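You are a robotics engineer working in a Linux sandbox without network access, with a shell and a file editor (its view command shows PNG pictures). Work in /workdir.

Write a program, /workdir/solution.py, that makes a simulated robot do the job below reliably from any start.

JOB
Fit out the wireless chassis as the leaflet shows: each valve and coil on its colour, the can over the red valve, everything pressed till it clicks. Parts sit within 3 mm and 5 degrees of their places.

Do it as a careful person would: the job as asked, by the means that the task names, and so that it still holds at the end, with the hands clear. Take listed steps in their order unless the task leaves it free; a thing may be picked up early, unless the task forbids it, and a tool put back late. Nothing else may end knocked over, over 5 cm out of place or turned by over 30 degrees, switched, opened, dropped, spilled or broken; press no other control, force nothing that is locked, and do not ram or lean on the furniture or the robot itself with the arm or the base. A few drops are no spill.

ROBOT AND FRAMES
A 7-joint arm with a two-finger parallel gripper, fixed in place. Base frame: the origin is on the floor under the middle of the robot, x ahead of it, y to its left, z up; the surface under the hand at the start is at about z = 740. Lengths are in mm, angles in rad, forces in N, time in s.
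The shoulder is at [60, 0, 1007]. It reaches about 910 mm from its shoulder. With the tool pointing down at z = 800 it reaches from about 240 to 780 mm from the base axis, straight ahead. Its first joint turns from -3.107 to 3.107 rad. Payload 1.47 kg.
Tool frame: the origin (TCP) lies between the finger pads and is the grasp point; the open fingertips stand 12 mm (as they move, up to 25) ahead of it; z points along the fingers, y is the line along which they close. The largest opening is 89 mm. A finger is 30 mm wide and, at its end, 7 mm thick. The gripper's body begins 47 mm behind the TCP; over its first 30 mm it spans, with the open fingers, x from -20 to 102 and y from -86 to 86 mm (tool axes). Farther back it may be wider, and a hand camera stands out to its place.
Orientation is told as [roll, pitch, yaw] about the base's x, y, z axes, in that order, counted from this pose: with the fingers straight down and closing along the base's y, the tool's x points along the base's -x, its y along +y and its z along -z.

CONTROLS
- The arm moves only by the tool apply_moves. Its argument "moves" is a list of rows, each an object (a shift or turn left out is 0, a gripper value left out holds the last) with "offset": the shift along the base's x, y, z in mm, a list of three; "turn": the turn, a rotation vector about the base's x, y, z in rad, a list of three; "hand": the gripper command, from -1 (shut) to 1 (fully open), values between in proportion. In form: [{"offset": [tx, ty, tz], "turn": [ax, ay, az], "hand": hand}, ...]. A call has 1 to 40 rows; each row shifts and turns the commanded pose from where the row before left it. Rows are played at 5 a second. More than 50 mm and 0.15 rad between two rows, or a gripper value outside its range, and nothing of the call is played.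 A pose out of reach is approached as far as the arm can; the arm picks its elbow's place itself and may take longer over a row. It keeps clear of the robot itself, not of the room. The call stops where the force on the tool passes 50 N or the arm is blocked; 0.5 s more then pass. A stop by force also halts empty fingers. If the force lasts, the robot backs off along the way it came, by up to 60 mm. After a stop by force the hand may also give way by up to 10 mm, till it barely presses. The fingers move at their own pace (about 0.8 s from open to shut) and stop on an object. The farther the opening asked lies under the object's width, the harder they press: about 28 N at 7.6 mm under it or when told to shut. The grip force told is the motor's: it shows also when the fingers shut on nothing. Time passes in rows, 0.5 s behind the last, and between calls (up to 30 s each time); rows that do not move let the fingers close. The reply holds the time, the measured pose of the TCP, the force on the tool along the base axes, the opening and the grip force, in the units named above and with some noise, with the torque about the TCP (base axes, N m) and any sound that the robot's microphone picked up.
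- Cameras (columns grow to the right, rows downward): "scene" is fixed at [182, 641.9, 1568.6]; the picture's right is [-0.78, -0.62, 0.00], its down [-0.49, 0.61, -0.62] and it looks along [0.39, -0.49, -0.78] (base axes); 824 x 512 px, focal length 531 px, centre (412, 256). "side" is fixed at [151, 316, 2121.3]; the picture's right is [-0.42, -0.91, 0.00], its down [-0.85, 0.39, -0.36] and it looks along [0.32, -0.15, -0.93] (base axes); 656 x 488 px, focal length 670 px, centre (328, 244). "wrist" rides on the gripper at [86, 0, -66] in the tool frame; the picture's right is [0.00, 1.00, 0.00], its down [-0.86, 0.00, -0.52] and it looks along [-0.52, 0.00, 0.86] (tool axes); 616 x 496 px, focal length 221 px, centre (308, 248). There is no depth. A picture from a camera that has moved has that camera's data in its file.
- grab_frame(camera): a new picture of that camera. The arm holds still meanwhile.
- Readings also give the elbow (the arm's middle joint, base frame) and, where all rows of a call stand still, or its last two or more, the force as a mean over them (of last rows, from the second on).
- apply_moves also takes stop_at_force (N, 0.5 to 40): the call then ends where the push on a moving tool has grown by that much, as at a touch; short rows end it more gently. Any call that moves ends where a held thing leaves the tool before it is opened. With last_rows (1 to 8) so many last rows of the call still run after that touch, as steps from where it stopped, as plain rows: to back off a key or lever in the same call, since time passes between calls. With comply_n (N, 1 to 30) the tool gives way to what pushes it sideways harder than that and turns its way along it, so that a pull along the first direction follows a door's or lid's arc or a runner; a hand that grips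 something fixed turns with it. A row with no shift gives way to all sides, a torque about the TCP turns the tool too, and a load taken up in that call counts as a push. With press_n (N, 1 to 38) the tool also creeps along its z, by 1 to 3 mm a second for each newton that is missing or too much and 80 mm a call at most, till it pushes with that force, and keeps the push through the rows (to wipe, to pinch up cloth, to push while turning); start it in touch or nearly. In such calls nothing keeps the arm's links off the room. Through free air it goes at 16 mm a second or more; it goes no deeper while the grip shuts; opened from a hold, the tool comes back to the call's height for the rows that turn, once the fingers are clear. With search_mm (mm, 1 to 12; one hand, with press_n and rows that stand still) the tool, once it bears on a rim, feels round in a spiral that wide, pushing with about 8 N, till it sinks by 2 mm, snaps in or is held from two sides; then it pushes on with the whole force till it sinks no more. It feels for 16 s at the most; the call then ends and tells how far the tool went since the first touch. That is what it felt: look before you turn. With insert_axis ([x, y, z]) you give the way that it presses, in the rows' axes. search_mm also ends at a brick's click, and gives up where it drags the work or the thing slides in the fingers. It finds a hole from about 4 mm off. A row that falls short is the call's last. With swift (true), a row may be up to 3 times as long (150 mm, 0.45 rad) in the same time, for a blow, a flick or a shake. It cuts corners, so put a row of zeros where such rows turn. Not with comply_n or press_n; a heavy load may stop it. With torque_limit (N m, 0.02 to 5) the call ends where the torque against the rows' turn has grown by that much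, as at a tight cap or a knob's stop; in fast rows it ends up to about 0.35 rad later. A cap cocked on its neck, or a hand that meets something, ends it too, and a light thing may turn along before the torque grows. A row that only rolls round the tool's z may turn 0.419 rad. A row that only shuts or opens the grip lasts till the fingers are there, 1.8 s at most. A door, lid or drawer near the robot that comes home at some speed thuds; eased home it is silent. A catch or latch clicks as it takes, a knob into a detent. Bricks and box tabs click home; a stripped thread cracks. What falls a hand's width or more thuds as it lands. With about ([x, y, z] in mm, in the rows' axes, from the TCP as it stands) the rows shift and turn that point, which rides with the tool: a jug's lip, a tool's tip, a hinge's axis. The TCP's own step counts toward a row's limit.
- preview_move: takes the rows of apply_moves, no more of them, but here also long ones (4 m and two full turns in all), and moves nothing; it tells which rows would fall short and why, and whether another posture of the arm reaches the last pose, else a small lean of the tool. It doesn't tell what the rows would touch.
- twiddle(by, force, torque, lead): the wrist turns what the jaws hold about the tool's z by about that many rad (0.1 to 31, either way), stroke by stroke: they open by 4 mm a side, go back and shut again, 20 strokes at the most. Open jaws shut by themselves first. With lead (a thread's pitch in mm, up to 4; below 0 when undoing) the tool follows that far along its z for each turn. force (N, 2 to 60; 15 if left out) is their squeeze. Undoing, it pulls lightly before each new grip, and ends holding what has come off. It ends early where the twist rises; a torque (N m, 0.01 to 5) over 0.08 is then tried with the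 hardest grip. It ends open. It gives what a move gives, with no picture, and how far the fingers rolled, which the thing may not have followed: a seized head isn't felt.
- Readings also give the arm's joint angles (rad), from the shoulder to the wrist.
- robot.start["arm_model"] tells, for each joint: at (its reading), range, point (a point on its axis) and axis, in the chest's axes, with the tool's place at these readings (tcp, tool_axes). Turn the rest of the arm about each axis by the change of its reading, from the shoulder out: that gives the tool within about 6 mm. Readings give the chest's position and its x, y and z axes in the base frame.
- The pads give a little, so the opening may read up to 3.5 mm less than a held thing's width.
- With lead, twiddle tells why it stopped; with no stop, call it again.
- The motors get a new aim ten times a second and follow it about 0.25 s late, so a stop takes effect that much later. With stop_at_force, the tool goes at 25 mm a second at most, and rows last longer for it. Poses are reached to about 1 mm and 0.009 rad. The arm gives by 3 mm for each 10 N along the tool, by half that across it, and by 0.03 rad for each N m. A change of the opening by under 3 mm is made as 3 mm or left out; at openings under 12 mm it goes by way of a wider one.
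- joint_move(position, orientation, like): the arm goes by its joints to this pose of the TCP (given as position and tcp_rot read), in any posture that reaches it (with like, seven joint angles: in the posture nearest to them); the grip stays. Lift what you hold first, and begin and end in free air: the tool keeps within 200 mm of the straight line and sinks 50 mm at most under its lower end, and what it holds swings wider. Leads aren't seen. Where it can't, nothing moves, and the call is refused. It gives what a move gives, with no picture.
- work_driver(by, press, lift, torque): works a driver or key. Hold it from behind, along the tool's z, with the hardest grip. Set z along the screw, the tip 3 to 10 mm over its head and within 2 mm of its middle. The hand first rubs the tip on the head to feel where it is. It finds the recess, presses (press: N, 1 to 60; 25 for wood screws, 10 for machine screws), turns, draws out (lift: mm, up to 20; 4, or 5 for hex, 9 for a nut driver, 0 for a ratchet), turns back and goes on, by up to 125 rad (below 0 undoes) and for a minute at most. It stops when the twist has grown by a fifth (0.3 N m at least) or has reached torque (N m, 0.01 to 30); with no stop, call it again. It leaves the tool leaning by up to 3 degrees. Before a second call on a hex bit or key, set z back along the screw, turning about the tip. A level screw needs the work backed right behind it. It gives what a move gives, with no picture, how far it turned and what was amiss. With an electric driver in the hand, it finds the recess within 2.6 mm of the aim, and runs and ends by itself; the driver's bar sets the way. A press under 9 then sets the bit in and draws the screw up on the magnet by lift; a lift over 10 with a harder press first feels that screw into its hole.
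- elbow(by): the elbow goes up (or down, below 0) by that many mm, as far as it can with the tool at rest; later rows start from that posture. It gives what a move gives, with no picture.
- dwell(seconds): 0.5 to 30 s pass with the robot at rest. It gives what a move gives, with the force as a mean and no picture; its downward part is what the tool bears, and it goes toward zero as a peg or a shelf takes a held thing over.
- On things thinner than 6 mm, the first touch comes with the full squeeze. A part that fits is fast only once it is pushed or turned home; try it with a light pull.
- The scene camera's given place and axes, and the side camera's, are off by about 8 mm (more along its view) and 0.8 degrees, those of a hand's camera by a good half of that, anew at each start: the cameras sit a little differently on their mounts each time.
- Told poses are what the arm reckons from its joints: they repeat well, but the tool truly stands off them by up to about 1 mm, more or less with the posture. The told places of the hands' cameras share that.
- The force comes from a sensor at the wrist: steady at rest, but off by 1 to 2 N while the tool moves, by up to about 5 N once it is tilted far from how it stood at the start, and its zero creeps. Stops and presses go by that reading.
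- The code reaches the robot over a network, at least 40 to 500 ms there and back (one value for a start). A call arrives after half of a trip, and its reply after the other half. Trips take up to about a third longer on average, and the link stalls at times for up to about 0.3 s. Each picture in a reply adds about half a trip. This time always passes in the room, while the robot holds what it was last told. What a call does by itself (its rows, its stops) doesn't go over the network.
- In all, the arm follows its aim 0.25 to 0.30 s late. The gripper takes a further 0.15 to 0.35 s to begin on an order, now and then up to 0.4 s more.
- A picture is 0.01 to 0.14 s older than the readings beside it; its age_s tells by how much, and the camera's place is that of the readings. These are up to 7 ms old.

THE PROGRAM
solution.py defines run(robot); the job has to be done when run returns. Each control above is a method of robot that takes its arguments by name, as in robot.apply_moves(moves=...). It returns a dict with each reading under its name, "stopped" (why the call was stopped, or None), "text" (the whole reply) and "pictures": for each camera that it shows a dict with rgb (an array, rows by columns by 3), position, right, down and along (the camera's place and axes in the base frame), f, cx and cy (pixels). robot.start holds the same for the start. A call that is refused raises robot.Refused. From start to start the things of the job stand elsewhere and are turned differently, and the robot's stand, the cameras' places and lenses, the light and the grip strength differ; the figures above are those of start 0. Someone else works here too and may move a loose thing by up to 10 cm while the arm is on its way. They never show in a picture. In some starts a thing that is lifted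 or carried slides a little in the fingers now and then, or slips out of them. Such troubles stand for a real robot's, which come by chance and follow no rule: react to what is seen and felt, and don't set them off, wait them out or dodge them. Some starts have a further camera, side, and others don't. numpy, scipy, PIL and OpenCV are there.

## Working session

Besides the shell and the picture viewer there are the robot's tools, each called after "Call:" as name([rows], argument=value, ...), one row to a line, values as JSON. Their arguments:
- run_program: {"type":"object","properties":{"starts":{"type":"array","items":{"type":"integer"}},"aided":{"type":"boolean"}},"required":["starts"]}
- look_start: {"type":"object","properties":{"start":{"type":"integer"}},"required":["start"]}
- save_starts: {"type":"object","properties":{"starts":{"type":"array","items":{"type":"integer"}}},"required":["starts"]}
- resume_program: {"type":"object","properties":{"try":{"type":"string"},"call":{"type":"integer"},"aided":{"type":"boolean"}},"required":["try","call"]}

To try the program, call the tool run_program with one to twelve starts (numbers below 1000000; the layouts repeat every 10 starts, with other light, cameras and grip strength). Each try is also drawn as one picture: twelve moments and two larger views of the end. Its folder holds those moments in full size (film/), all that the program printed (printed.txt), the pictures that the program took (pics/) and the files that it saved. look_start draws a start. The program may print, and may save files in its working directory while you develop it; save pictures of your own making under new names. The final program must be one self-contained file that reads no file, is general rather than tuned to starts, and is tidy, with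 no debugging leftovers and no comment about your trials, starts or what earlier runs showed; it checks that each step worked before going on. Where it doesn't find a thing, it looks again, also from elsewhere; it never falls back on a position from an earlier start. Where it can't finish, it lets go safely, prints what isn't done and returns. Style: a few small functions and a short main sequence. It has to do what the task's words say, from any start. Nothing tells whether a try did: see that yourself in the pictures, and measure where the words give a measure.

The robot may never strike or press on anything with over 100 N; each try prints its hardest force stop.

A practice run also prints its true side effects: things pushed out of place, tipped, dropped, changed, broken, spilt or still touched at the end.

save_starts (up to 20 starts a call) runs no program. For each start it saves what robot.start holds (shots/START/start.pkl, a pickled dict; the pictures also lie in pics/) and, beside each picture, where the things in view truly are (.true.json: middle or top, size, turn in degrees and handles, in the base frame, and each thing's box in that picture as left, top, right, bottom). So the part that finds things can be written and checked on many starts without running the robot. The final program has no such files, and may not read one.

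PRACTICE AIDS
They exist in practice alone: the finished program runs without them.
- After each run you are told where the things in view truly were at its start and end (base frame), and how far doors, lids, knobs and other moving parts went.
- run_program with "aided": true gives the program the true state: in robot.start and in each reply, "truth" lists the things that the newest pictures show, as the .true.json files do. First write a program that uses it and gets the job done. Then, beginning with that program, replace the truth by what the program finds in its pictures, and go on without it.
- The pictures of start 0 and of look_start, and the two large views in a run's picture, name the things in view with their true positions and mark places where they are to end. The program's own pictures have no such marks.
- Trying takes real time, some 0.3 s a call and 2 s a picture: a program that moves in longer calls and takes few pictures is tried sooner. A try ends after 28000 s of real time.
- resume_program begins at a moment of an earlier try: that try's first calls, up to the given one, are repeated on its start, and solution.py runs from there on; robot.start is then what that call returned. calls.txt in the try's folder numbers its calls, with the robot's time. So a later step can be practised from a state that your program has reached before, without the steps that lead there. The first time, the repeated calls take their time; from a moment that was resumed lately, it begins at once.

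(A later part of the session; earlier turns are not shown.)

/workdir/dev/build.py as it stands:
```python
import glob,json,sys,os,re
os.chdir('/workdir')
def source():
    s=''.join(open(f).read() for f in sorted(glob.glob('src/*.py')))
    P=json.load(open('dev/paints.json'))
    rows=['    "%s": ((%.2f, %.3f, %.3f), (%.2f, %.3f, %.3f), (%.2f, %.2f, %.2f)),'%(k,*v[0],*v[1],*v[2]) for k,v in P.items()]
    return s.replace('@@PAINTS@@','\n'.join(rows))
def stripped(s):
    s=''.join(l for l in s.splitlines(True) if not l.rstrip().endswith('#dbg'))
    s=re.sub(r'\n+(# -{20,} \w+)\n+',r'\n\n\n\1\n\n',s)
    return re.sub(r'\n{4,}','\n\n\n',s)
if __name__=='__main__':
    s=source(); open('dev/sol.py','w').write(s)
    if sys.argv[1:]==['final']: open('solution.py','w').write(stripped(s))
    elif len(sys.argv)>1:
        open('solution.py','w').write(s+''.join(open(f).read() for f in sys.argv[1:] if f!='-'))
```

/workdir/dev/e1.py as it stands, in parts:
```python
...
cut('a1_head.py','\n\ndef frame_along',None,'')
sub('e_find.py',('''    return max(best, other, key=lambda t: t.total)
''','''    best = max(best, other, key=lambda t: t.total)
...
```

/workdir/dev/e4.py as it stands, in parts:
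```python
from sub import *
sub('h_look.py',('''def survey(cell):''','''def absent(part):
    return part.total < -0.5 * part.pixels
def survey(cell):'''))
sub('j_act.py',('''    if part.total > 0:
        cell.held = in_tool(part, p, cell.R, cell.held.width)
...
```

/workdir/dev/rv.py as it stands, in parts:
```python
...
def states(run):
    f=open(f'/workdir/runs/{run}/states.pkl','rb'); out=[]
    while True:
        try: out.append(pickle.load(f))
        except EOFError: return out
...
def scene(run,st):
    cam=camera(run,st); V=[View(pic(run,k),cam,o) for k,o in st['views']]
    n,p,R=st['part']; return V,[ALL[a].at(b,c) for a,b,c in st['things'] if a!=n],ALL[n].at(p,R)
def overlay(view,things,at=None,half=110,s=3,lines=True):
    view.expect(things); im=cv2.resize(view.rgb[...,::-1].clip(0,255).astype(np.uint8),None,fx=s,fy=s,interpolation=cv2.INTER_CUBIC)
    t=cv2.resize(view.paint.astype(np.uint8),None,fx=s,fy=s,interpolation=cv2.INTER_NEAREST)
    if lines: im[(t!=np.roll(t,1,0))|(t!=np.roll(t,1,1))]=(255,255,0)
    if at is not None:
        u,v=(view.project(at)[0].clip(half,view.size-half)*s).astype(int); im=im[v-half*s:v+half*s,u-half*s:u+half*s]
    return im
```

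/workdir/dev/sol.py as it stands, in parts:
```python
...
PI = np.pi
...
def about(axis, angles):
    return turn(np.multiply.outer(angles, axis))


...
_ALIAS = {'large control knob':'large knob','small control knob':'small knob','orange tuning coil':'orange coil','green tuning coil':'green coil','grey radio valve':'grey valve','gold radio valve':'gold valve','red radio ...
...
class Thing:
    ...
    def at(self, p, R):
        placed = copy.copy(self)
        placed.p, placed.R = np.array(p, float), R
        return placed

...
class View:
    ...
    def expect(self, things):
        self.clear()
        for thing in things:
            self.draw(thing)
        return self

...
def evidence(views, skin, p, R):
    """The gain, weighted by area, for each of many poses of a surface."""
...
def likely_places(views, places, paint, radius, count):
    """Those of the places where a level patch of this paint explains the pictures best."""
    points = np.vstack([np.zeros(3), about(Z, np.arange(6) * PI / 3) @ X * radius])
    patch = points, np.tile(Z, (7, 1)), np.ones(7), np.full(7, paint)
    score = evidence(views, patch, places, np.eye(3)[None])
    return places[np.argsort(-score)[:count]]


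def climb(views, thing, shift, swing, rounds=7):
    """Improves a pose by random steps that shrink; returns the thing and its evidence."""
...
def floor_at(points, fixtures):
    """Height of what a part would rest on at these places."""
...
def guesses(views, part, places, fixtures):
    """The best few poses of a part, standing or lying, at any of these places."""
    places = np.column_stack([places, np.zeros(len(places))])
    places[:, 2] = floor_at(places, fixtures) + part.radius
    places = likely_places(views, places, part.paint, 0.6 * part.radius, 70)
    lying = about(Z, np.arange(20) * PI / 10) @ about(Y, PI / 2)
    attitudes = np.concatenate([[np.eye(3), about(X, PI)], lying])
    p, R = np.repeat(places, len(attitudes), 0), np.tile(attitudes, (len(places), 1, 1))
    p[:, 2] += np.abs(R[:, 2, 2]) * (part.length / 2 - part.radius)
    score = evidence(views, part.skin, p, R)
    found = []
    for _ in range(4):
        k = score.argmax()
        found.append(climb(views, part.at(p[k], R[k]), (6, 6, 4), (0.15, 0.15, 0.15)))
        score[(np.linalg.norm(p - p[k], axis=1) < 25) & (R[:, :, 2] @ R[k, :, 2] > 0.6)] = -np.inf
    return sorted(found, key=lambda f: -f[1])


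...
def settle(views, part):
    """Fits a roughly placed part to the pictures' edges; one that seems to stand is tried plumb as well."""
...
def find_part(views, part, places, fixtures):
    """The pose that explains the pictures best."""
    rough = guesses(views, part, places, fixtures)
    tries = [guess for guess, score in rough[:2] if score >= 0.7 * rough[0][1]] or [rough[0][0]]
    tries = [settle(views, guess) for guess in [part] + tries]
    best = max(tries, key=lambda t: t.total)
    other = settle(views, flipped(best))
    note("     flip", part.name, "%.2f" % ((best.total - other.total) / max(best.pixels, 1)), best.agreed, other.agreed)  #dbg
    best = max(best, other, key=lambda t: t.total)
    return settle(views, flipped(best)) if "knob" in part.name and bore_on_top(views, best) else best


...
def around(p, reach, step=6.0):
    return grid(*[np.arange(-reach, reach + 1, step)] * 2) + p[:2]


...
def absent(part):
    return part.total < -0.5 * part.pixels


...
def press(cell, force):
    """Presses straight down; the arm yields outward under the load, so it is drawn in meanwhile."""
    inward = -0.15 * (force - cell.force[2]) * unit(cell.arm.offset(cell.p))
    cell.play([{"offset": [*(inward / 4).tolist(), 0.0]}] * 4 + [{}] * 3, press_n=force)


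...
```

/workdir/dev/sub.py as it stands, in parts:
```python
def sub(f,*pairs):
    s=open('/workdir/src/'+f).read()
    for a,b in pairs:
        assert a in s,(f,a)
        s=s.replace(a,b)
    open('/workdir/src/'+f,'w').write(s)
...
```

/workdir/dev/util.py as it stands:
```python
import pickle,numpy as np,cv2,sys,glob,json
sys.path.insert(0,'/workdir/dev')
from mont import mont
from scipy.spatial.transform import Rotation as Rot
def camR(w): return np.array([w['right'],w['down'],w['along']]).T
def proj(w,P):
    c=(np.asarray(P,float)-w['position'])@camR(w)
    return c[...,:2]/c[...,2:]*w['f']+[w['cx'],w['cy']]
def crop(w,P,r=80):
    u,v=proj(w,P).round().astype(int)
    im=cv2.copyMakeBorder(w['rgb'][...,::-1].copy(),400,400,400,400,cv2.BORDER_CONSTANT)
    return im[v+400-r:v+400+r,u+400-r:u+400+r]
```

```bash
cd /workdir; python3 dev/lg.py 016 | cut -c1-150; grep -h 'top 38\|top hard' runs/016_*/log.txt | sed 's/  */ /g' | cut -c1-90| head -8; grep -h 'pressed' runs/016_*/log.txt | sed 's/  */ /g' | cut -c1-70 | sed -n '1~9p'; cat runs/016_*/log.txt | grep 'snap' | grep -v 'reply\|SEATED' | awk '{print $2, ($2=="top"?$3:"")}' | sort | uniq -c
```

```text
== 016_start50
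 944 slid [-0.7 -0. 3.4] 0.1 40.0
1112 END []
== 016_start51
 237 slip at [640. 329. 792.] 0.0
 237 SETBACK the small knob slipped out of the fingers
 433 slid [0.3 0.8 4.8] 0.0 29.5
 689 slid [-0.7 -0.2 3.6] -0.0 30.0
 743 slid [-0.3 0.6 3.4] 0.1 30.0
1039 slid [ 0. -0. 2.7] 0.0 27.6
1206 slid [-1.5 0.6 2.7] 0.0 43.5
1294 can q 3.0 4072 T11.9 P[0.4 0.8 5.4]r off5.8 T10.4 P[-0.7 -0.2 3.7]r off4.3 top 24!
1295 END []
== 016_start59
 365 slid [-0.1 0.1 -4.4] -0.0 26.8
 365 SETBACK the other small knob does not sit in the fingers as it should
 374 slid [ 0. -0. 3.1] -0.0 26.8
1258 slid [-0.4 -0.3 2.9] 0.0 40.0
1441 END []
== 016_start61
 302 slip at [442. 142. 810.] 0.0
 302 SETBACK the other small knob slipped out of the fingers
 341 SETBACK the fingers did not close on the other small knob as they should
1359 route 3 [ 0.84 0.227 -0.016 2.431 -1.623 0.433 -0.862]
1362 refused [ 0.824 0.014 0.009 2.491 -1.299 0.459 -1.215] it found no way there; nothing moved
1362 route 2 [ 0.824 0.014 0.009 2.491 -1.299 0.459 -1.215]
1362 refused [ 0.824 0.014 0.009 2.491 -1.299 0.459 -1.215] it found no way there; nothing moved
1362 route 2 [ 0.824 0.014 0.009 2.491 -1.299 0.459 -1.215]
1362 refused [ 0.824 0.014 0.009 2.491 -1.299 0.459 -1.215] it found no way there; nothing moved
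1362 route 3 [ 0.824 0.014 0.009 2.491 -1.299 0.459 -1.215]
1364 refused [ 0.845 -0.164 0.024 2.491 -0.99 0.557 -1.531] it found no way there; nothing moved
1364 route 2 [ 0.845 -0.164 0.024 2.491 -0.99 0.557 -1.531]
1364 refused [ 0.845 -0.164 0.024 2.491 -0.99 0.557 -1.531] it found no way there; nothing moved
1364 route 2 [ 0.845 -0.164 0.024 2.491 -0.99 0.557 -1.531]
1365 refused [ 0.845 -0.164 0.024 2.491 -0.99 0.557 -1.531] it found no way there; nothing moved
1365 route 2 [ 0.845 -0.164 0.024 2.491 -0.99 0.557 -1.531]
1365 refused [ 0.845 -0.164 0.024 2.491 -0.99 0.557 -1.531] it found no way there; nothing moved
1365 route 2 [ 0.845 -0.164 0.024 2.491 -0.99 0.557 -1.531]
1366 refused [ 0.845 -0.164 0.024 2.491 -0.99 0.557 -1.531] it found no way there; nothing moved
1366 route 2 [ 0.845 -0.164 0.024 2.491 -0.99 0.557 -1.531]
1366 refused [ 0.845 -0.164 0.024 2.491 -0.99 0.557 -1.531] it found no way there; nothing moved
1366 route 2 [ 0.845 -0.164 0.024 2.491 -0.99 0.557 -1.531]
1367 refused [ 0.845 -0.164 0.024 2.491 -0.99 0.557 -1.531] it found no way there; nothing moved
1369 route 2 [ 0.869 -0.241 0.016 2.461 -0.862 0.625 -1.677]
1370 refused [ 0.869 -0.241 0.016 2.461 -0.862 0.625 -1.677] it found no way there; nothing moved
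1370 route 2 [ 0.869 -0.241 0.016 2.461 -0.862 0.625 -1.677]
1371 refused [ 0.869 -0.241 0.016 2.461 -0.862 0.625 -1.677] it found no way there; nothing moved
1371 route 2 [ 0.869 -0.241 0.016 2.461 -0.862 0.625 -1.677]
1371 refused [ 0.869 -0.241 0.016 2.461 -0.862 0.625 -1.677] it found no way there; nothing moved
1371 route 2 [ 0.869 -0.241 0.016 2.461 -0.862 0.625 -1.677]
1371 refused [ 0.869 -0.241 0.016 2.461 -0.862 0.625 -1.677] it found no way there; nothing moved
1371 route 2 [ 0.869 -0.241 0.016 2.461 -0.862 0.625 -1.677]
1372 refused [ 0.869 -0.241 0.016 2.461 -0.862 0.625 -1.677] it found no way there; nothing moved
1372 route 2 [ 0.869 -0.241 0.016 2.461 -0.862 0.625 -1.677]
1372 refused [ 0.869 -0.241 0.016 2.461 -0.862 0.625 -1.677] it found no way there; nothing moved
1372 route 2 [ 0.869 -0.241 0.016 2.461 -0.862 0.625 -1.677]
1372 refused [ 0.869 -0.241 0.016 2.461 -0.862 0.625 -1.677] it found no way there; nothing moved
1372 route 2 [ 0.869 -0.241 0.016 2.461 -0.862 0.625 -1.677]
1373 refused [ 0.869 -0.241 0.016 2.461 -0.862 0.625 -1.677] it found no way there; nothing moved
1373 route 2 [ 0.869 -0.241 0.016 2.461 -0.862 0.625 -1.677]
== 016_start62
1341 END []
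== 016_start63
 383 route 4 [ 0.916 1.089 -0.012 0.885 -0.321 1.436 -0.841]
 391 slid [-15.7 0.1 32. ] -52.4 20.3
 391 SETBACK the arm found no way there
 394 slip at [465. 401. 794.] 0.0
 394 SETBACK the orange coil slipped out of the fingers
1031 slid [ 0.2 -0.4 3.7] 0.0 28.0
1151 SETBACK the can has moved
1283 END []
== 016_start67
 295 SETBACK the fingers did not close on the other small knob as they should
1306 END []
== 016_start71
 188 slid [-0.4 0.1 2.7] 0.0 36.0
 493 route 3 [ 0.223 1.031 -0.044 0.962 0.265 1.487 1.042]
 766 slid [-0.5 -0.4 2.8] 0.1 30.3
1289 END []
 208 top 38 [-0.7 0.6 0.9] [-10.3 -0.4 38. ] [-10.21, -0.54, 37.92] snap
 259 top 38 [-0.2 0.6 1.2] [-9. -2.5 38.5] [-8.56, -2.39, 37.99] snap
 321 top 38 [ 1.3 -0.3 1.1] [-7. -0.5 38.2] [-6.89, -0.56, 37.41] snap
 212 top 38 [ 0.1 -0.3 0.4] [-7.7 -2.6 37.3] [-7.78, -2.47, 37.38] snap
 309 top 38 [ 0.2 -0.9 0.4] [-9.6 -2.1 38. ] [-9.56, -2.05, 37.59] snap
 367 top 38 [-0.3 -0.4 0.5] [-9.1 0.2 37.6] [-9.13, 0.19, 37.65] snap
 214 top 38 [-0.6 -0.2 0.1] [-10.1 -0.4 39.5] [-9.63, -0.35, 38.31] snap
 334 top 38 [-0. 0.3 0.2] [-6.4 -2.6 36.8] [-6.99, -2.95, 37.47] snap
 195 pressed [-1.2 0.1 2.3] [-0.5 -0.6 1.5] [-2.95, -0.39, 9.71] gap 5
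 996 pressed [-0.2 1.3 0.9] [-4.5 1.2 21.2] [-3.9, 1.75, 21.07] gap 19
 944 pressed [0.5 0.3 1.3] [-6.2 0.5 22.4] [-5.95, 0.47, 21.71] gap 14
 669 pressed [ 0.7 -0.1 1.7] [-2.1 -4.5 21.2] [-2.22, -4.54, 20.77] ga
 477 pressed [0.5 1. 0.6] [ 0.5 -0.1 0.2] [-2.15, 0.61, 9.01] gap 6.0 
 234 pressed [1.2 0.3 0.5] [-2. -0.8 21.5] [-2.12, -0.62, 21.48] gap 5
1211 pressed [ 0.3 -0.1 0.3] [-3.4 -1.4 21.4] [-3.36, -1.32, 20.74] ga
 931 pressed [0.1 0.6 1.5] [-5.5 1.5 21. ] [-5.62, 1.53, 21.07] gap 15
 742 pressed [-0.2 -0.3 1.1] [-6.9 -0.2 22.8] [-5.98, -0.14, 21.93] ga
 451 pressed [-0.4 0.8 1. ] [-5.5 1.8 20.8] [-5.86, 1.93, 21.64] gap 6
     36 off 
     30 top 24
     22 top 38
```

```bash
cd /workdir; f() { grep -v 'elbow\|misjudged\|stopped in row.*touch\|refused\|route 2' runs/016_start$1/log.txt | awk -v a=$2 -v b=$3 '$1>=a && $1<=b' | sed 's/  */ /g' | cut -c1-140; }; f 61 300 385; echo; f 59 350 392; echo; f 63 366 396
```

```text
 302 reply stopped in row 24: the held thing left the tool 
 302 slip at [442. 142. 810.] 0.0
 302 SETBACK the other small knob slipped out of the fingers
 323 flip other small knob 0.02 132 165
 323 shade 1 0.64 0.58
 323 shade 1 0.83 0.97
 323 shade 1 0.92 0.86
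 323 shade 1 0.91 1.0
 323 survey other small knob [451.3 165.9 750. ] tilt 0 az 0 q 3.5 px 1181 edges 0.39 | err [ 1.3 -0.1 -3. ] tilt 90
 329 flip other small knob 0.19 98 127
 329 shade 1 0.99 0.69
 329 shade 1 0.7 0.93
 329 look24 other small knob [450.1 162.2 750. ] tilt 180 az -90 q 4.3 px 2025 edges 0.37 | err [ 0.1 -3.8 -3. ] tilt 90
 330 other small knob lay
 338 at grasp [-0.4 0.4 0.6] [0.1 0.1 0.3] slant 150 spare 18
 339 closed 30.4 [0.5 0.1 0.3] 27.9
 341 SETBACK the fingers did not close on the other small knob as they should
 346 flip other small knob 0.08 79 80
 346 shade 1 0.84 0.86
 346 shade 1 0.73 0.83
 346 look24 other small knob [445.2 164.5 750. ] tilt 0 az 0 q 4.2 px 2270 edges 0.27 | err [ 1.2 -2.5 -3. ] tilt 90
 347 flip other small knob -0.02 158 164
 347 shade -1 0.41 0.84
 347 shade 1 0.37 0.9
 347 look130 other small knob [444.3 164.9 753. ] tilt 103 az 167 q 4.8 px 2199 edges 0.49 | err [ 0.3 -2.1 -0. ] tilt 90
 349 other small knob lay
 357 at grasp [ 0.3 -0.1 -0.7] [0.2 0.2 0.7] slant -100 spare 18
 359 closed 20.1 [0.2 0.2 0.6] 28.5
 361 SETBACK the fingers did not close on the other small knob as they should
 366 flip other small knob -0.01 200 221
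 366 look24 other small knob [443.9 164.4 753.9] tilt 91 az -104 q 5.1 px 1816 edges 0.75 | err [-0.1 -0.6 0.9] tilt 90
 369 other small knob lay
 378 at grasp [-0.9 -0.2 0.1] [0.1 0.1 0.4] slant 90 spare 18
 379 closed 26.2 [0.1 0.1 0.4] 27.8
 380 held other small knob [444.3 164.3 753.9] tilt 91 az -104 q 5.1 px 1816 edges 0.75 | err [ 0.3 -0.7 0.9] tilt 90
 383 low path 45 top 15.0

 351 at grasp [-0.5 0.3 0.3] [0. 0. 0.3] slant 0 spare 18
 353 closed 26.8 [0. 0. 0.3] 27.8
 354 held other small knob [392.7 367.8 750. ] tilt 0 az -45 q 3.9 px 2196 edges 0.83 | err [0.7 0.8 0. ] tilt 0
 356 low path 33 top 82.0
 365 in hand other small knob [479.2 -82. 822.8] tilt 0 az 19 q -0.6 px 2327 edges 0.38 | err [ 0.2 -1. 3.8] tilt 0
 365 slid [-0.1 0.1 -4.4] -0.0 26.8
 365 SETBACK the other small knob does not sit in the fingers as it should
 368 reply {'out of reach, approached as far as the arm can': 'row 1'}
 368 low path 20 top 74.0
 374 in hand other small knob [ 330.3 -300.3 766.1] tilt 0 az 74 q 2.8 px 2241 edges 0.45 | err [ 1.3 -1.3 1.1] tilt 0
 374 slid [ 0. -0. 3.1] -0.0 26.8
 378 touched [ 0.4 -0.1 1.3] [0.1 0. 0.8]
 383 reply {'out of reach, approached as far as the arm can': 'row 1'}
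 388 near {'red valve': (0.9, 303)}
 388 flip other small knob 0.14 207 206
 388 shade 1 0.94 0.93
 388 shade 1 0.84 0.93
 388 look24 other small knob [ 329.6 -298.1 750. ] tilt 0 az 0 q 4.4 px 2097 edges 0.72 | err [-0.4 0.9 0. ] tilt 0
 388 other small knob seat

 368 flip orange coil 0.64 553 359
 368 look24 orange coil [518. 444.7 754.5] tilt 90 az 105 q 4.7 px 4040 edges 0.80 | err [-0. -0.3 -0.5] tilt 90
 369 orange coil stand
 378 at grasp [ 0.4 -0.6 -0. ] [ 0. -0.1 0.2] slant 66 spare 18
 380 closed 30.1 [0.2 0. 0.2] 27.9
 380 held orange coil [517.5 444.6 754.5] tilt 90 az 105 q 4.7 px 4040 edges 0.80 | err [-0.5 -0.4 -0.5] tilt 90
 383 route 4 [ 0.916 1.089 -0.012 0.885 -0.321 1.436 -0.841]
 391 in hand orange coil [430.6 421.5 750.8] tilt 66 az 150 q 4.1 px 2162 edges 0.38 | err [ 0.6 -0.5 -7.2] tilt 82
 391 slid [-15.7 0.1 32. ] -52.4 20.3
 391 SETBACK the arm found no way there
 391 SETBACK the arm found no way there
 392 low path 6 top 15.0
 394 reply stopped in row 1: the held thing left the tool 
 394 slip at [465. 401. 794.] 0.0
 394 SETBACK the orange coil slipped out of the fingers
```

```bash
cd /workdir/dev; export OMP_NUM_THREADS=1; sed -n '/^def overlay/,$p' rv.py | tail -8; cat > v1.py <<'E'
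from rv import *
run='016_start59'; S=[s for s in states(run) if s['tag'] in('hand','held') and s['part'][0]=='other small knob'][:3]
ims=[]
for st in S:
    V,T,P=scene(run,st); ims+= [overlay(V[0],T+[P],P.p,60,3,False),overlay(V[0],T+[P],P.p,60,3)]
cv2.imwrite('v/a.png',np.vstack([np.hstack(ims[0::2]),np.hstack(ims[1::2])]))
E
python3 v1.py
```

```text
def overlay(view,things,at=None,half=110,s=3,lines=True):
    view.expect(things); im=cv2.resize(view.rgb[...,::-1].clip(0,255).astype(np.uint8),None,fx=s,fy=s,interpolation=cv2.INTER_CUBIC)
    t=cv2.resize(view.paint.astype(np.uint8),None,fx=s,fy=s,interpolation=cv2.INTER_NEAREST)
    if lines: im[(t!=np.roll(t,1,0))|(t!=np.roll(t,1,1))]=(255,255,0)
    if at is not None:
        u,v=(view.project(at)[0].clip(half,view.size-half)*s).astype(int); im=im[v-half*s:v+half*s,u-half*s:u+half*s]
    return im
```

View /workdir/dev/v/a.png

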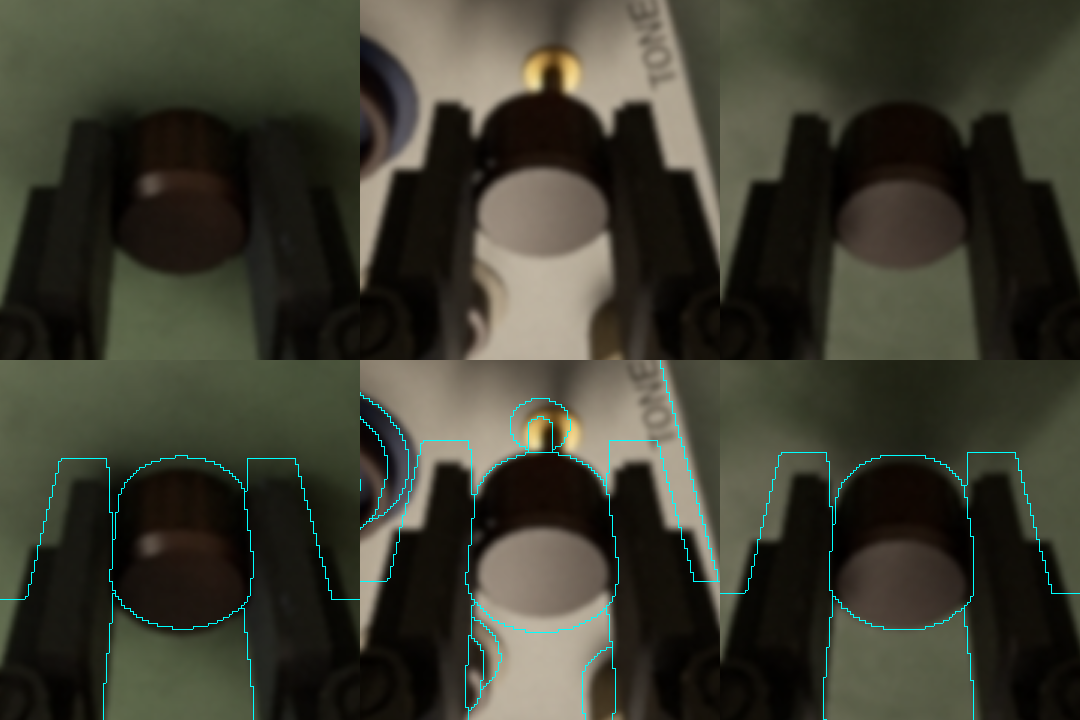

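```bash
cd /workdir; grep -h 'in hand' runs/01[1246]_*/log.txt | sed 's/.*in hand //' | awk '{for(i=1;i<=NF;i++) if($i=="q") print $(i+1), $1, $2}' | sort -n | head -14 | tr '\n' ';'; echo; cd dev; export OMP_NUM_THREADS=1; cat > e5.py <<'E'
from rv import *
import sol
def guesses2(views, part, places, fixtures):
    places = np.column_stack([places, np.zeros(len(places))])
    places[:, 2] = floor_at(places, fixtures) + part.radius
    places = likely_places(views, places, part.paint, 0.6 * part.radius, 70)
    lying = about(Z, np.arange(20) * PI / 10) @ about(Y, PI / 2)
    attitudes = np.concatenate([[np.eye(3), about(X, PI)], lying])
    p, R = np.repeat(places, len(attitudes), 0), np.tile(attitudes, (len(places), 1, 1))
    p[:, 2] += np.abs(R[:, 2, 2]) * (part.length / 2 - part.radius)
    score = evidence(views, part.skin, p, R)
    found = []
    for _ in range(4):
        k = score.argmax()
        found.append(climb(views, part.at(p[k], R[k]), (6, 6, 4), (0.15, 0.15, 0.15)))
        score[(np.linalg.norm(p - p[k], axis=1) < 25) & (np.abs(R[:, :, 2] @ R[k, :, 2]) > 0.8)] = -np.inf
    return sorted(found, key=lambda f: -f[1])
out=[]
for run in sys.argv[1:]:
  for st in states(run):
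    if st['tag']!='look' or 'knob' not in st['part'][0]: continue
    n,p,R=st['part']; ts=[t for t in st['truth'] if sol._ALIAS.get(t['name'])==n.replace('other ','')]
    if not ts: continue
    t=min(ts,key=lambda t:np.linalg.norm(p-t['centre']))
    if np.linalg.norm(p-t['centre'])>15 or not (20<t['tilt']<160): continue
    V,T,P=scene(run,st)
    for v in V: v.expect(T)
    fx=[x for x in T if x.name in('chassis','rack')]
    o=f"{run[-2:]} {n[:7]} t{t['tilt']} was {np.linalg.norm(p-t['centre']):.1f} t{np.degrees(np.arccos(R[2,2].clip(-1,1))):.0f}:"
    for g,s in guesses2(V,P,around(P.p,24),fx):
        f=settle(V,g); o+=f" | {s:.0f} e{np.linalg.norm(f.p-t['centre']):.1f} t{np.degrees(np.arccos(f.R[2,2].clip(-1,1))):.0f} T{f.total/1000:.1f} a{f.agreed/max(f.sought,1):.2f}"
    print(o,flush=True)
E
python3 e5.py 016_start61 016_start51 014_start41 014_start49 014_start43 014_start44 2>&1 | head -30
```

```text
-2.0 green coil;-2.0 green coil;-1.8 green coil;-1.3 green coil;-1.3 green coil;-1.3 green coil;-1.3 green coil;-1.2 green coil;-0.9 green coil;-0.6 other small;-0.6 other small;-0.5 small knob;-0.3 can [421.;-0.2 grey valve;
61 other s t90 was 4.9 t180: | 7004 e4.8 t180 T8.7 a0.31 | 6747 e1.7 t91 T10.0 a0.75 | 6190 e1.9 t98 T9.2 a0.41 | 6022 e8.5 t93 T8.3 a0.33
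61 other s t90 was 4.1 t0: | 7272 e4.2 t0 T9.6 a0.24 | 7119 e1.5 t92 T10.9 a0.75 | 7011 e2.4 t82 T10.5 a0.48 | 6702 e3.0 t83 T9.7 a0.26
61 other s t90 was 2.1 t103: | 7371 e3.9 t180 T9.4 a0.22 | 7066 e2.1 t101 T10.6 a0.47 | 7062 e1.6 t92 T10.9 a0.75 | 6561 e1.6 t90 T10.3 a0.47
61 other s t90 was 1.1 t91: | 6651 e3.1 t0 T8.2 a0.25 | 6306 e1.0 t90 T9.2 a0.68 | 6305 e1.5 t86 T8.6 a0.41 | 5690 e1.9 t89 T7.9 a0.25
61 other s t90 was 2.3 t88: | 6963 e5.1 t180 T8.5 a0.43 | 6684 e2.7 t92 T9.6 a0.74 | 6306 e2.5 t95 T8.8 a0.28 | 6043 e2.8 t91 T8.3 a0.25
41 large k t90 was 1.0 t89: | 12944 e1.1 t90 T19.2 a0.72 | 12644 e1.9 t0 T18.4 a0.52 | 11788 e2.0 t92 T16.9 a0.25 | 10807 e2.1 t83 T16.4 a0.27
41 large k t90 was 1.3 t90: | 12432 e1.3 t90 T18.2 a0.72 | 11770 e1.7 t180 T16.6 a0.42 | 10801 e2.7 t88 T15.8 a0.23 | 10369 e3.8 t79 T15.4 a0.28
41 large k t90 was 0.8 t89: | 10153 e0.8 t89 T14.5 a0.70 | 10059 e2.0 t180 T13.1 a0.40 | 8914 e2.3 t90 T13.0 a0.29 | 8035 e2.7 t91 T12.2 a0.27
41 large k t90 was 1.1 t90: | 14093 e1.9 t180 T18.9 a0.27 | 13971 e1.1 t91 T21.3 a0.70 | 12349 e1.8 t89 T18.8 a0.22 | 11883 e2.3 t96 T18.1 a0.25
49 other s t90 was 4.1 t171: | 5098 e2.1 t22 T5.9 a0.33 | 4760 e3.1 t94 T5.4 a0.32 | 4424 e2.5 t91 T5.1 a0.31 | 4262 e1.3 t89 T5.6 a0.55
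49 other s t90 was 1.9 t162: | 5315 e1.8 t169 T5.6 a0.36 | 4658 e2.1 t94 T5.7 a0.43 | 4470 e6.1 t88 T4.9 a0.35 | 4290 e8.4 t83 T5.0 a0.40
49 other s t90 was 4.8 t180: | 6432 e4.8 t180 T7.3 a0.30 | 5808 e3.1 t96 T7.7 a0.53 | 5410 e2.1 t88 T8.0 a0.62 | 4888 e10.3 t82 T5.8 a0.26
49 other s t90 was 4.9 t180: | 6486 e4.2 t180 T7.3 a0.29 | 5830 e3.5 t96 T7.6 a0.53 | 5422 e2.1 t88 T8.0 a0.60 | 4746 e6.1 t94 T6.3 a0.24
49 other s t90 was 3.0 t156: | 5658 e13.2 t180 T4.6 a0.28 | 4849 e1.4 t104 T5.6 a0.36 | 4453 e1.5 t90 T5.6 a0.34 | 4240 e3.6 t82 T5.4 a0.31
49 other s t90 was 4.0 t180: | 6085 e2.8 t0 T8.0 a0.36 | 5895 e1.3 t92 T8.3 a0.62 | 5686 e2.1 t89 T8.0 a0.48 | 5112 e2.7 t108 T7.1 a0.28
49 other s t90 was 3.4 t180: | 6170 e2.4 t0 T8.0 a0.35 | 5793 e1.4 t92 T8.3 a0.62 | 5721 e2.1 t99 T7.6 a0.42 | 5475 e2.8 t0 T8.0 a0.33
49 other s t90 was 1.6 t89: | 6170 e1.5 t96 T7.9 a0.61 | 5882 e1.2 t0 T7.7 a0.44 | 5854 e3.5 t80 T8.0 a0.47 | 5152 e2.7 t77 T7.5 a0.34
49 other s t90 was 1.2 t87: | 6501 e3.2 t180 T8.1 a0.33 | 6362 e1.2 t86 T9.4 a0.70 | 5996 e0.8 t92 T8.3 a0.25 | 5469 e1.6 t91 T7.9 a0.26
43 large k t90 was 1.7 t90: | 15667 e1.7 t90 T24.0 a0.72 | 15663 e2.1 t163 T22.2 a0.42 | 14262 e2.0 t90 T23.2 a0.36 | 14026 e2.1 t98 T20.9 a0.23
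44 large k t90 was 0.8 t89: | 13939 e0.8 t89 T20.9 a0.77 | 13674 e1.6 t180 T19.5 a0.40 | 12668 e1.8 t85 T19.1 a0.32 | 11815 e2.1 t91 T18.6 a0.19
44 large k t90 was 1.0 t89: | 12733 e1.5 t161 T17.4 a0.41 | 12313 e0.9 t91 T18.5 a0.68 | 11806 e1.5 t128 T17.5 a0.33 | 11393 e2.2 t96 T16.3 a0.38
```

```bash
cd /workdir/dev; export OMP_NUM_THREADS=1 OPENBLAS_NUM_THREADS=1; cp sol.py sol_old.py; python3 - <<'E'
from sub import *
sub('e_find.py',
('''        score[(np.linalg.norm(p - p[k], axis=1) < 25) & (R[:, :, 2] @ R[k, :, 2] > 0.6)] = -np.inf
''','''        alike = R[:, :, 2] @ R[k, :, 2]
        alike = np.abs(alike) > 0.85 if part.fall else alike > 0.6
        score[alike & (np.linalg.norm(p - p[k], axis=1) < 25)] = -np.inf
'''),
('''    tries = [guess for guess, score in rough[:2] if score >= 0.7 * rough[0][1]] or [rough[0][0]]
    tries = [settle(views, guess) for guess in [part] + tries]
    best = max(tries, key=lambda t: t.total)
''','''    tries = [guess for guess, score in rough if score >= 0.7 * rough[0][1]] or [rough[0][0]]
    tries = [settle(views, guess) for guess in [part] + tries]
    best = max(tries, key=lambda t: t.total + abs(t.total) * 0.6 * t.agreed / max(t.sought, 1))
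'''))
sub('h_look.py',('part.total < -0.5 * part.pixels','part.total < -1.5 * part.pixels'))
sub('j_act.py',('inward = -0.15 *','inward = -0.2 *'))
E
python3 build.py; cat > e6.py <<'E'
from rv import *
import sol, sol_old
sol.note=sol_old.note=lambda *a:None
rng=np.random.default_rng(0); tt=[0,0]; E=[[],[]]
for run in sys.argv[1:]:
  for st in states(run):
    if st['tag']!='look': continue
    n,p,R=st['part']; ts=[t for t in st['truth'] if sol._ALIAS.get(t['name'])==n.replace('other ','')]
    if not ts or ('knob' not in n and rng.random()<0.6): continue
    t=min(ts,key=lambda t:np.linalg.norm(p-t['centre']))
    if np.linalg.norm(p-t['centre'])>15: continue
    V,T,P=scene(run,st)
    for v in V: v.expect(T)
    fx=[x for x in T if x.name in('chassis','rack')]
    P=P.at(P.p+rng.normal(size=3)*[4,4,0],np.eye(3) if 'knob' in n else about(Z,rng.normal()*.2)@P.R); o=''
    for k,m in enumerate((sol_old,sol)):
        t0=time.time(); f=m.find_part(V,P,around(P.p,24),fx); tt[k]+=time.time()-t0
        e=np.linalg.norm(f.p-t['centre']); dt=abs(np.degrees(np.arccos(f.R[2,2].clip(-1,1)))-t['tilt']); E[k].append((e,dt)); o+=f' | e{e:.1f} dt{dt:.0f} a{f.agreed/max(f.sought,1):.2f}'
    if max(E[0][-1][0],E[1][-1][0])>3.5 or max(E[0][-1][1],E[1][-1][1])>10: print(run[-2:],n,'t',t['tilt'],len(V),o,flush=True)
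print(len(E[0]),np.round(tt),[np.mean(e,0).round(2) for e in E])
E
(python3 e6.py 016_start61 014_start41 014_start43 014_start46 016_start63 > /tmp/a.txt & python3 e6.py 014_start49 014_start44 014_start47 016_start51 014_start48 > /tmp/b.txt; wait); cat /tmp/a.txt /tmp/b.txt
```

```text
61 other small knob t 90 2  | e4.8 dt90 a0.36 | e1.7 dt0 a0.75
61 other small knob t 90 2  | e4.2 dt90 a0.27 | e1.7 dt2 a0.72
61 other small knob t 90 2  | e4.2 dt90 a0.23 | e1.7 dt2 a0.71
41 large knob t 180 2  | e0.8 dt0 a0.56 | e2.9 dt129 a0.55
41 large knob t 90 2  | e2.1 dt90 a0.38 | e0.8 dt1 a0.70
43 large knob t 180 2  | e2.4 dt0 a0.46 | e4.4 dt123 a0.55
46 large knob t 154 2  | e1.4 dt26 a0.40 | e1.5 dt26 a0.39
46 large knob t 90 2  | e1.8 dt60 a0.40 | e0.9 dt0 a0.72
63 slim valve t 90 1  | e45.5 dt3 a0.29 | e45.5 dt3 a0.29
63 slim valve t 90 1  | e4.6 dt3 a0.46 | e4.6 dt3 a0.46
63 can t 90 1  | e5.6 dt7 a0.63 | e5.6 dt7 a0.63
105 [23. 25.] [array([1.83, 4.64]), array([1.77, 3.1 ])]
49 large knob t 0 2  | e0.6 dt53 a0.51 | e0.4 dt0 a0.71
49 other small knob t 90 2  | e2.9 dt74 a0.42 | e1.5 dt0 a0.63
49 other small knob t 90 2  | e5.2 dt90 a0.32 | e1.8 dt3 a0.66
49 other small knob t 90 2  | e4.9 dt90 a0.31 | e1.9 dt2 a0.65
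49 other small knob t 90 2  | e1.9 dt79 a0.31 | e2.0 dt0 a0.63
49 other small knob t 90 2  | e3.9 dt90 a0.31 | e2.5 dt3 a0.50
49 other small knob t 90 2  | e4.1 dt90 a0.31 | e1.8 dt0 a0.62
49 other small knob t 90 2  | e1.3 dt90 a0.36 | e3.7 dt10 a0.47
44 can t 90 1  | e8.7 dt3 a0.29 | e8.7 dt3 a0.29
44 other small knob t 180 2  | e3.9 dt84 a0.44 | e0.2 dt0 a0.63
47 can t 90 1  | e6.7 dt3 a0.54 | e6.7 dt3 a0.54
102 [21. 23.] [array([1.17, 7.62]), array([1.05, 0.58])]
```

```bash
cd /workdir && ls dev src && wc -l src/* && cat src/e_find.py
```

```text
dev:
a1.py
a2.py
attic
base0.py
build.py
cal0.py
data
e1.py
e2.py
e3.py
e4.py
e5.py
e6.py
h1.py
h2.py
h3.py
h4.py
h5.py
k1.py
k10.py
k2.py
k3.py
k4.py
k5.py
k6.py
k7.py
k8.py
k9.py
kin0.py
leaf.py
lg.py
log.txt
mont.py
only1.py
paints.json
rect.py
rv.py
seats.py
sol.py
sol_old.py
stress.py
sub.py
t1.py
t2.py
t3.py
t4.py
t5.py
t6.py
t7.py
t8.py
util.py
v
v1.py
ver.py
x7.npy

src:
a1_head.py
a2_paint.py
a3_dbg.py
b_shapes.py
c_models.py
d_vision.py
e_find.py
f_arm.py
g_cell.py
h_look.py
i_plan.py
j_act.py
   38 src/a1_head.py
   38 src/a2_paint.py
   15 src/a3_dbg.py
   99 src/b_shapes.py
   84 src/c_models.py
  253 src/d_vision.py
  100 src/e_find.py
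   98 src/f_arm.py
  196 src/g_cell.py
  189 src/h_look.py
  198 src/i_plan.py
  290 src/j_act.py
 1598 total

def floor_at(points, fixtures):
    """Height of what a part would rest on at these places."""
    height = np.full(len(points), TABLE_Z)
    for thing in fixtures:
        block = thing.solids[0]
        over = (np.abs(thing.local(points) - block.middle)[:, :2] < block.half[:2]).all(1)
        if thing.name in ("chassis", "rack"):
            height[over] = thing.p[2] + 2 * block.half[2] + 4
    return height


def guesses(views, part, places, fixtures):
    """The best few poses of a part, standing or lying, at any of these places."""
    places = np.column_stack([places, np.zeros(len(places))])
    places[:, 2] = floor_at(places, fixtures) + part.radius
    places = likely_places(views, places, part.paint, 0.6 * part.radius, 70)
    lying = about(Z, np.arange(20) * PI / 10) @ about(Y, PI / 2)
    attitudes = np.concatenate([[np.eye(3), about(X, PI)], lying])
    p, R = np.repeat(places, len(attitudes), 0), np.tile(attitudes, (len(places), 1, 1))
    p[:, 2] += np.abs(R[:, 2, 2]) * (part.length / 2 - part.radius)
    score = evidence(views, part.skin, p, R)
    found = []
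    for _ in range(4):
        k = score.argmax()
        found.append(climb(views, part.at(p[k], R[k]), (6, 6, 4), (0.15, 0.15, 0.15)))
        alike = R[:, :, 2] @ R[k, :, 2]
        alike = np.abs(alike) > 0.85 if part.fall else alike > 0.6
        score[alike & (np.linalg.norm(p - p[k], axis=1) < 25)] = -np.inf
    return sorted(found, key=lambda f: -f[1])


def flipped(part):
    return part.at(part.p, part.R @ about(X, PI))


def rated(views, part):
    part.total, part.pixels = quality(views, part)
    return part


def settle(views, part):
    """Fits a roughly placed part to the pictures' edges; one that seems to stand is tried plumb as well."""
    part = rated(views, fit(views, part, (4, 4, 4, 0.1, 0.1, 0.1)))
    if abs(part.R[2, 2]) < 0.8:
        return part
    top = part.world(Z * np.sign(part.R[2, 2]) * part.length / 2)
    on_bench = abs(top[2] - part.length - TABLE_Z) < 6
    middle = [*top[:2], TABLE_Z + part.length / 2 if on_bench else top[2] - part.length / 2]
    plumb = part.at(middle, about(X, PI * (part.R[2, 2] < 0)))
    plumb = rated(views, fit(views, plumb, (4, 4, 0.1 if on_bench else 4, 0, 0, 0)))
    return plumb if plumb.total > (0.8 if on_bench else 0.97) * part.total else part


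def bore_on_top(views, knob):
    """Whether the faces of a knob show that it is the other way round: only its foot has a dark middle."""
    face = grid(*[np.arange(-9.0, 10.0)] * 2, [0])
    radius, vote = np.linalg.norm(face, axis=1), 0.0
    for view, side in itertools.product(views, (-1, 1)):
        points = knob.world(face + side * knob.length / 2 * Z)
        pixel, depth = view.project(points)
        u, v = pixel.round().astype(int).clip(0, view.size - 1).T
        facing = side * knob.R[:, 2] @ unit(view.pose()[0] - points.mean(0))
        if facing > 0.25 and (depth < view.depth[v, u] + 8).all():
            grey = view.rgb[v, u].sum(-1) + 1
            shade = grey[radius < 5].min() / np.median(grey[(radius > 5.5) & (radius < 9)])
            note("     shade", side, round(facing, 2), round(shade, 2))  #dbg
            vote += side * facing * (0.82 - shade)
    return vote > 0


def find_part(views, part, places, fixtures):
    """The pose that explains the pictures best."""
    rough = guesses(views, part, places, fixtures)
    tries = [guess for guess, score in rough if score >= 0.7 * rough[0][1]] or [rough[0][0]]
    tries = [settle(views, guess) for guess in [part] + tries]
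    best = max(tries, key=lambda t: t.total + abs(t.total) * 0.6 * t.agreed / max(t.sought, 1))
    other = settle(views, flipped(best))
    note("     flip", part.name, "%.2f" % ((best.total - other.total) / max(best.pixels, 1)), best.agreed, other.agreed)  #dbg
    best = max(best, other, key=lambda t: t.total)
    return settle(views, flipped(best)) if "knob" in part.name and bore_on_top(views, best) else best


def find_all(views, parts, places, fixtures):
    """Places the parts one by one, the most evident first, so that no two claim the same pixels."""
    found, rough = {}, {part.name: guesses(views, part, places, fixtures)[0] for part in parts}
    while rough:
        guess, score = rough.pop(max(rough, key=lambda name: rough[name][1]))
        if evidence(views, guess.skin, guess.p[None], guess.R[None])[0] < score - 0.1 * abs(score):
            rough[guess.name] = guesses(views, guess, places, fixtures)[0]
            continue
        found[guess.name] = find_part(views, guess, around(guess.p, 20), fixtures)
        for view in views:
            view.draw(found[guess.name])
    return found


def around(p, reach, step=6.0):
    return grid(*[np.arange(-reach, reach + 1, step)] * 2) + p[:2]
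```

```bash
cd /workdir && cat dev/e6.py && cat dev/build.py
```

```text
from rv import *
import sol, sol_old
sol.note=sol_old.note=lambda *a:None
rng=np.random.default_rng(0); tt=[0,0]; E=[[],[]]
for run in sys.argv[1:]:
  for st in states(run):
    if st['tag']!='look': continue
    n,p,R=st['part']; ts=[t for t in st['truth'] if sol._ALIAS.get(t['name'])==n.replace('other ','')]
    if not ts or ('knob' not in n and rng.random()<0.6): continue
    t=min(ts,key=lambda t:np.linalg.norm(p-t['centre']))
    if np.linalg.norm(p-t['centre'])>15: continue
    V,T,P=scene(run,st)
    for v in V: v.expect(T)
    fx=[x for x in T if x.name in('chassis','rack')]
    P=P.at(P.p+rng.normal(size=3)*[4,4,0],np.eye(3) if 'knob' in n else about(Z,rng.normal()*.2)@P.R); o=''
    for k,m in enumerate((sol_old,sol)):
        t0=time.time(); f=m.find_part(V,P,around(P.p,24),fx); tt[k]+=time.time()-t0
        e=np.linalg.norm(f.p-t['centre']); dt=abs(np.degrees(np.arccos(f.R[2,2].clip(-1,1)))-t['tilt']); E[k].append((e,dt)); o+=f' | e{e:.1f} dt{dt:.0f} a{f.agreed/max(f.sought,1):.2f}'
    if max(E[0][-1][0],E[1][-1][0])>3.5 or max(E[0][-1][1],E[1][-1][1])>10: print(run[-2:],n,'t',t['tilt'],len(V),o,flush=True)
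print(len(E[0]),np.round(tt),[np.mean(e,0).round(2) for e in E])
import glob,json,sys,os,re
os.chdir('/workdir')
def source():
    s=''.join(open(f).read() for f in sorted(glob.glob('src/*.py')))
    P=json.load(open('dev/paints.json'))
    rows=['    "%s": ((%.2f, %.3f, %.3f), (%.2f, %.3f, %.3f), (%.2f, %.2f, %.2f)),'%(k,*v[0],*v[1],*v[2]) for k,v in P.items()]
    return s.replace('@@PAINTS@@','\n'.join(rows))
def stripped(s):
    s=''.join(l for l in s.splitlines(True) if not l.rstrip().endswith('#dbg'))
    s=re.sub(r'\n+(# -{20,} \w+)\n+',r'\n\n\n\1\n\n',s)
    return re.sub(r'\n{4,}','\n\n\n',s)
if __name__=='__main__':
    s=source(); open('dev/sol.py','w').write(s)
    if sys.argv[1:]==['final']: open('solution.py','w').write(stripped(s))
    elif len(sys.argv)>1:
        open('solution.py','w').write(s+''.join(open(f).read() for f in sys.argv[1:] if f!='-'))
```

```bash
cd /workdir && ls; ls runs 2>/dev/null | head -30; cat dev/rv.py | head -40
```

```text
data
dev
pics
runs
shots
solution.py
src
start0
v
002_start1
003_start0
004_start7
006_start4
007_start0
008_start0
008_start3
008_start9
009_start0
009_start3
009_start6
009_start9
010_start0
010_start2
010_start3
010_start6
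010_start7
010_start9
011_start20
011_start21
011_start22
011_start23
011_start24
011_start25
011_start26
011_start27
011_start28
011_start29
012_start30
012_start31
import sys,glob,json,pickle,time; sys.path.insert(0,'/workdir/dev')
from util import *
from base0 import pose_of
from sol import *
from PIL import Image
ALL={t.name:t for t in (*PARTS,CHASSIS,RACK,LEAFLET_ROOM,SPEAKER)}
def states(run):
    f=open(f'/workdir/runs/{run}/states.pkl','rb'); out=[]
    while True:
        try: out.append(pickle.load(f))
        except EOFError: return out
def pic(run,k):
    f=sorted(glob.glob(f'/workdir/runs/{run}/pics/*_wrist.png'),key=lambda s:int(s.split('/')[-1].split('_')[0]))[k]
    j=json.load(open(f[:-4]+'.json')); j={a:(np.array(b) if isinstance(b,list) else b) for a,b in j.items()}; j['rgb']=np.array(Image.open(f).convert('RGB')); j['file']=f; return j
_c={}
def camera(run,st):
    if run not in _c:
        s=pickle.load(open('/workdir/shots/%d/start.pkl'%(int(run.split('start')[1])%20),'rb')); cam=Camera(s['pictures']['wrist'],*pose_of(s)); cam.likelihood=likelihoods(st['colour']); cam.bench=st['bench']
        if 'mount' in st: cam.p,cam.R=st['mount']
        _c[run]=cam
    _c[run].error=st['error']; return _c[run]
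def scene(run,st):
    cam=camera(run,st); V=[View(pic(run,k),cam,o) for k,o in st['views']]
    n,p,R=st['part']; return V,[ALL[a].at(b,c) for a,b,c in st['things'] if a!=n],ALL[n].at(p,R)
def overlay(view,things,at=None,half=110,s=3,lines=True):
    view.expect(things); im=cv2.resize(view.rgb[...,::-1].clip(0,255).astype(np.uint8),None,fx=s,fy=s,interpolation=cv2.INTER_CUBIC)
    t=cv2.resize(view.paint.astype(np.uint8),None,fx=s,fy=s,interpolation=cv2.INTER_NEAREST)
    if lines: im[(t!=np.roll(t,1,0))|(t!=np.roll(t,1,1))]=(255,255,0)
    if at is not None:
        u,v=(view.project(at)[0].clip(half,view.size-half)*s).astype(int); im=im[v-half*s:v+half*s,u-half*s:u+half*s]
    return im
```

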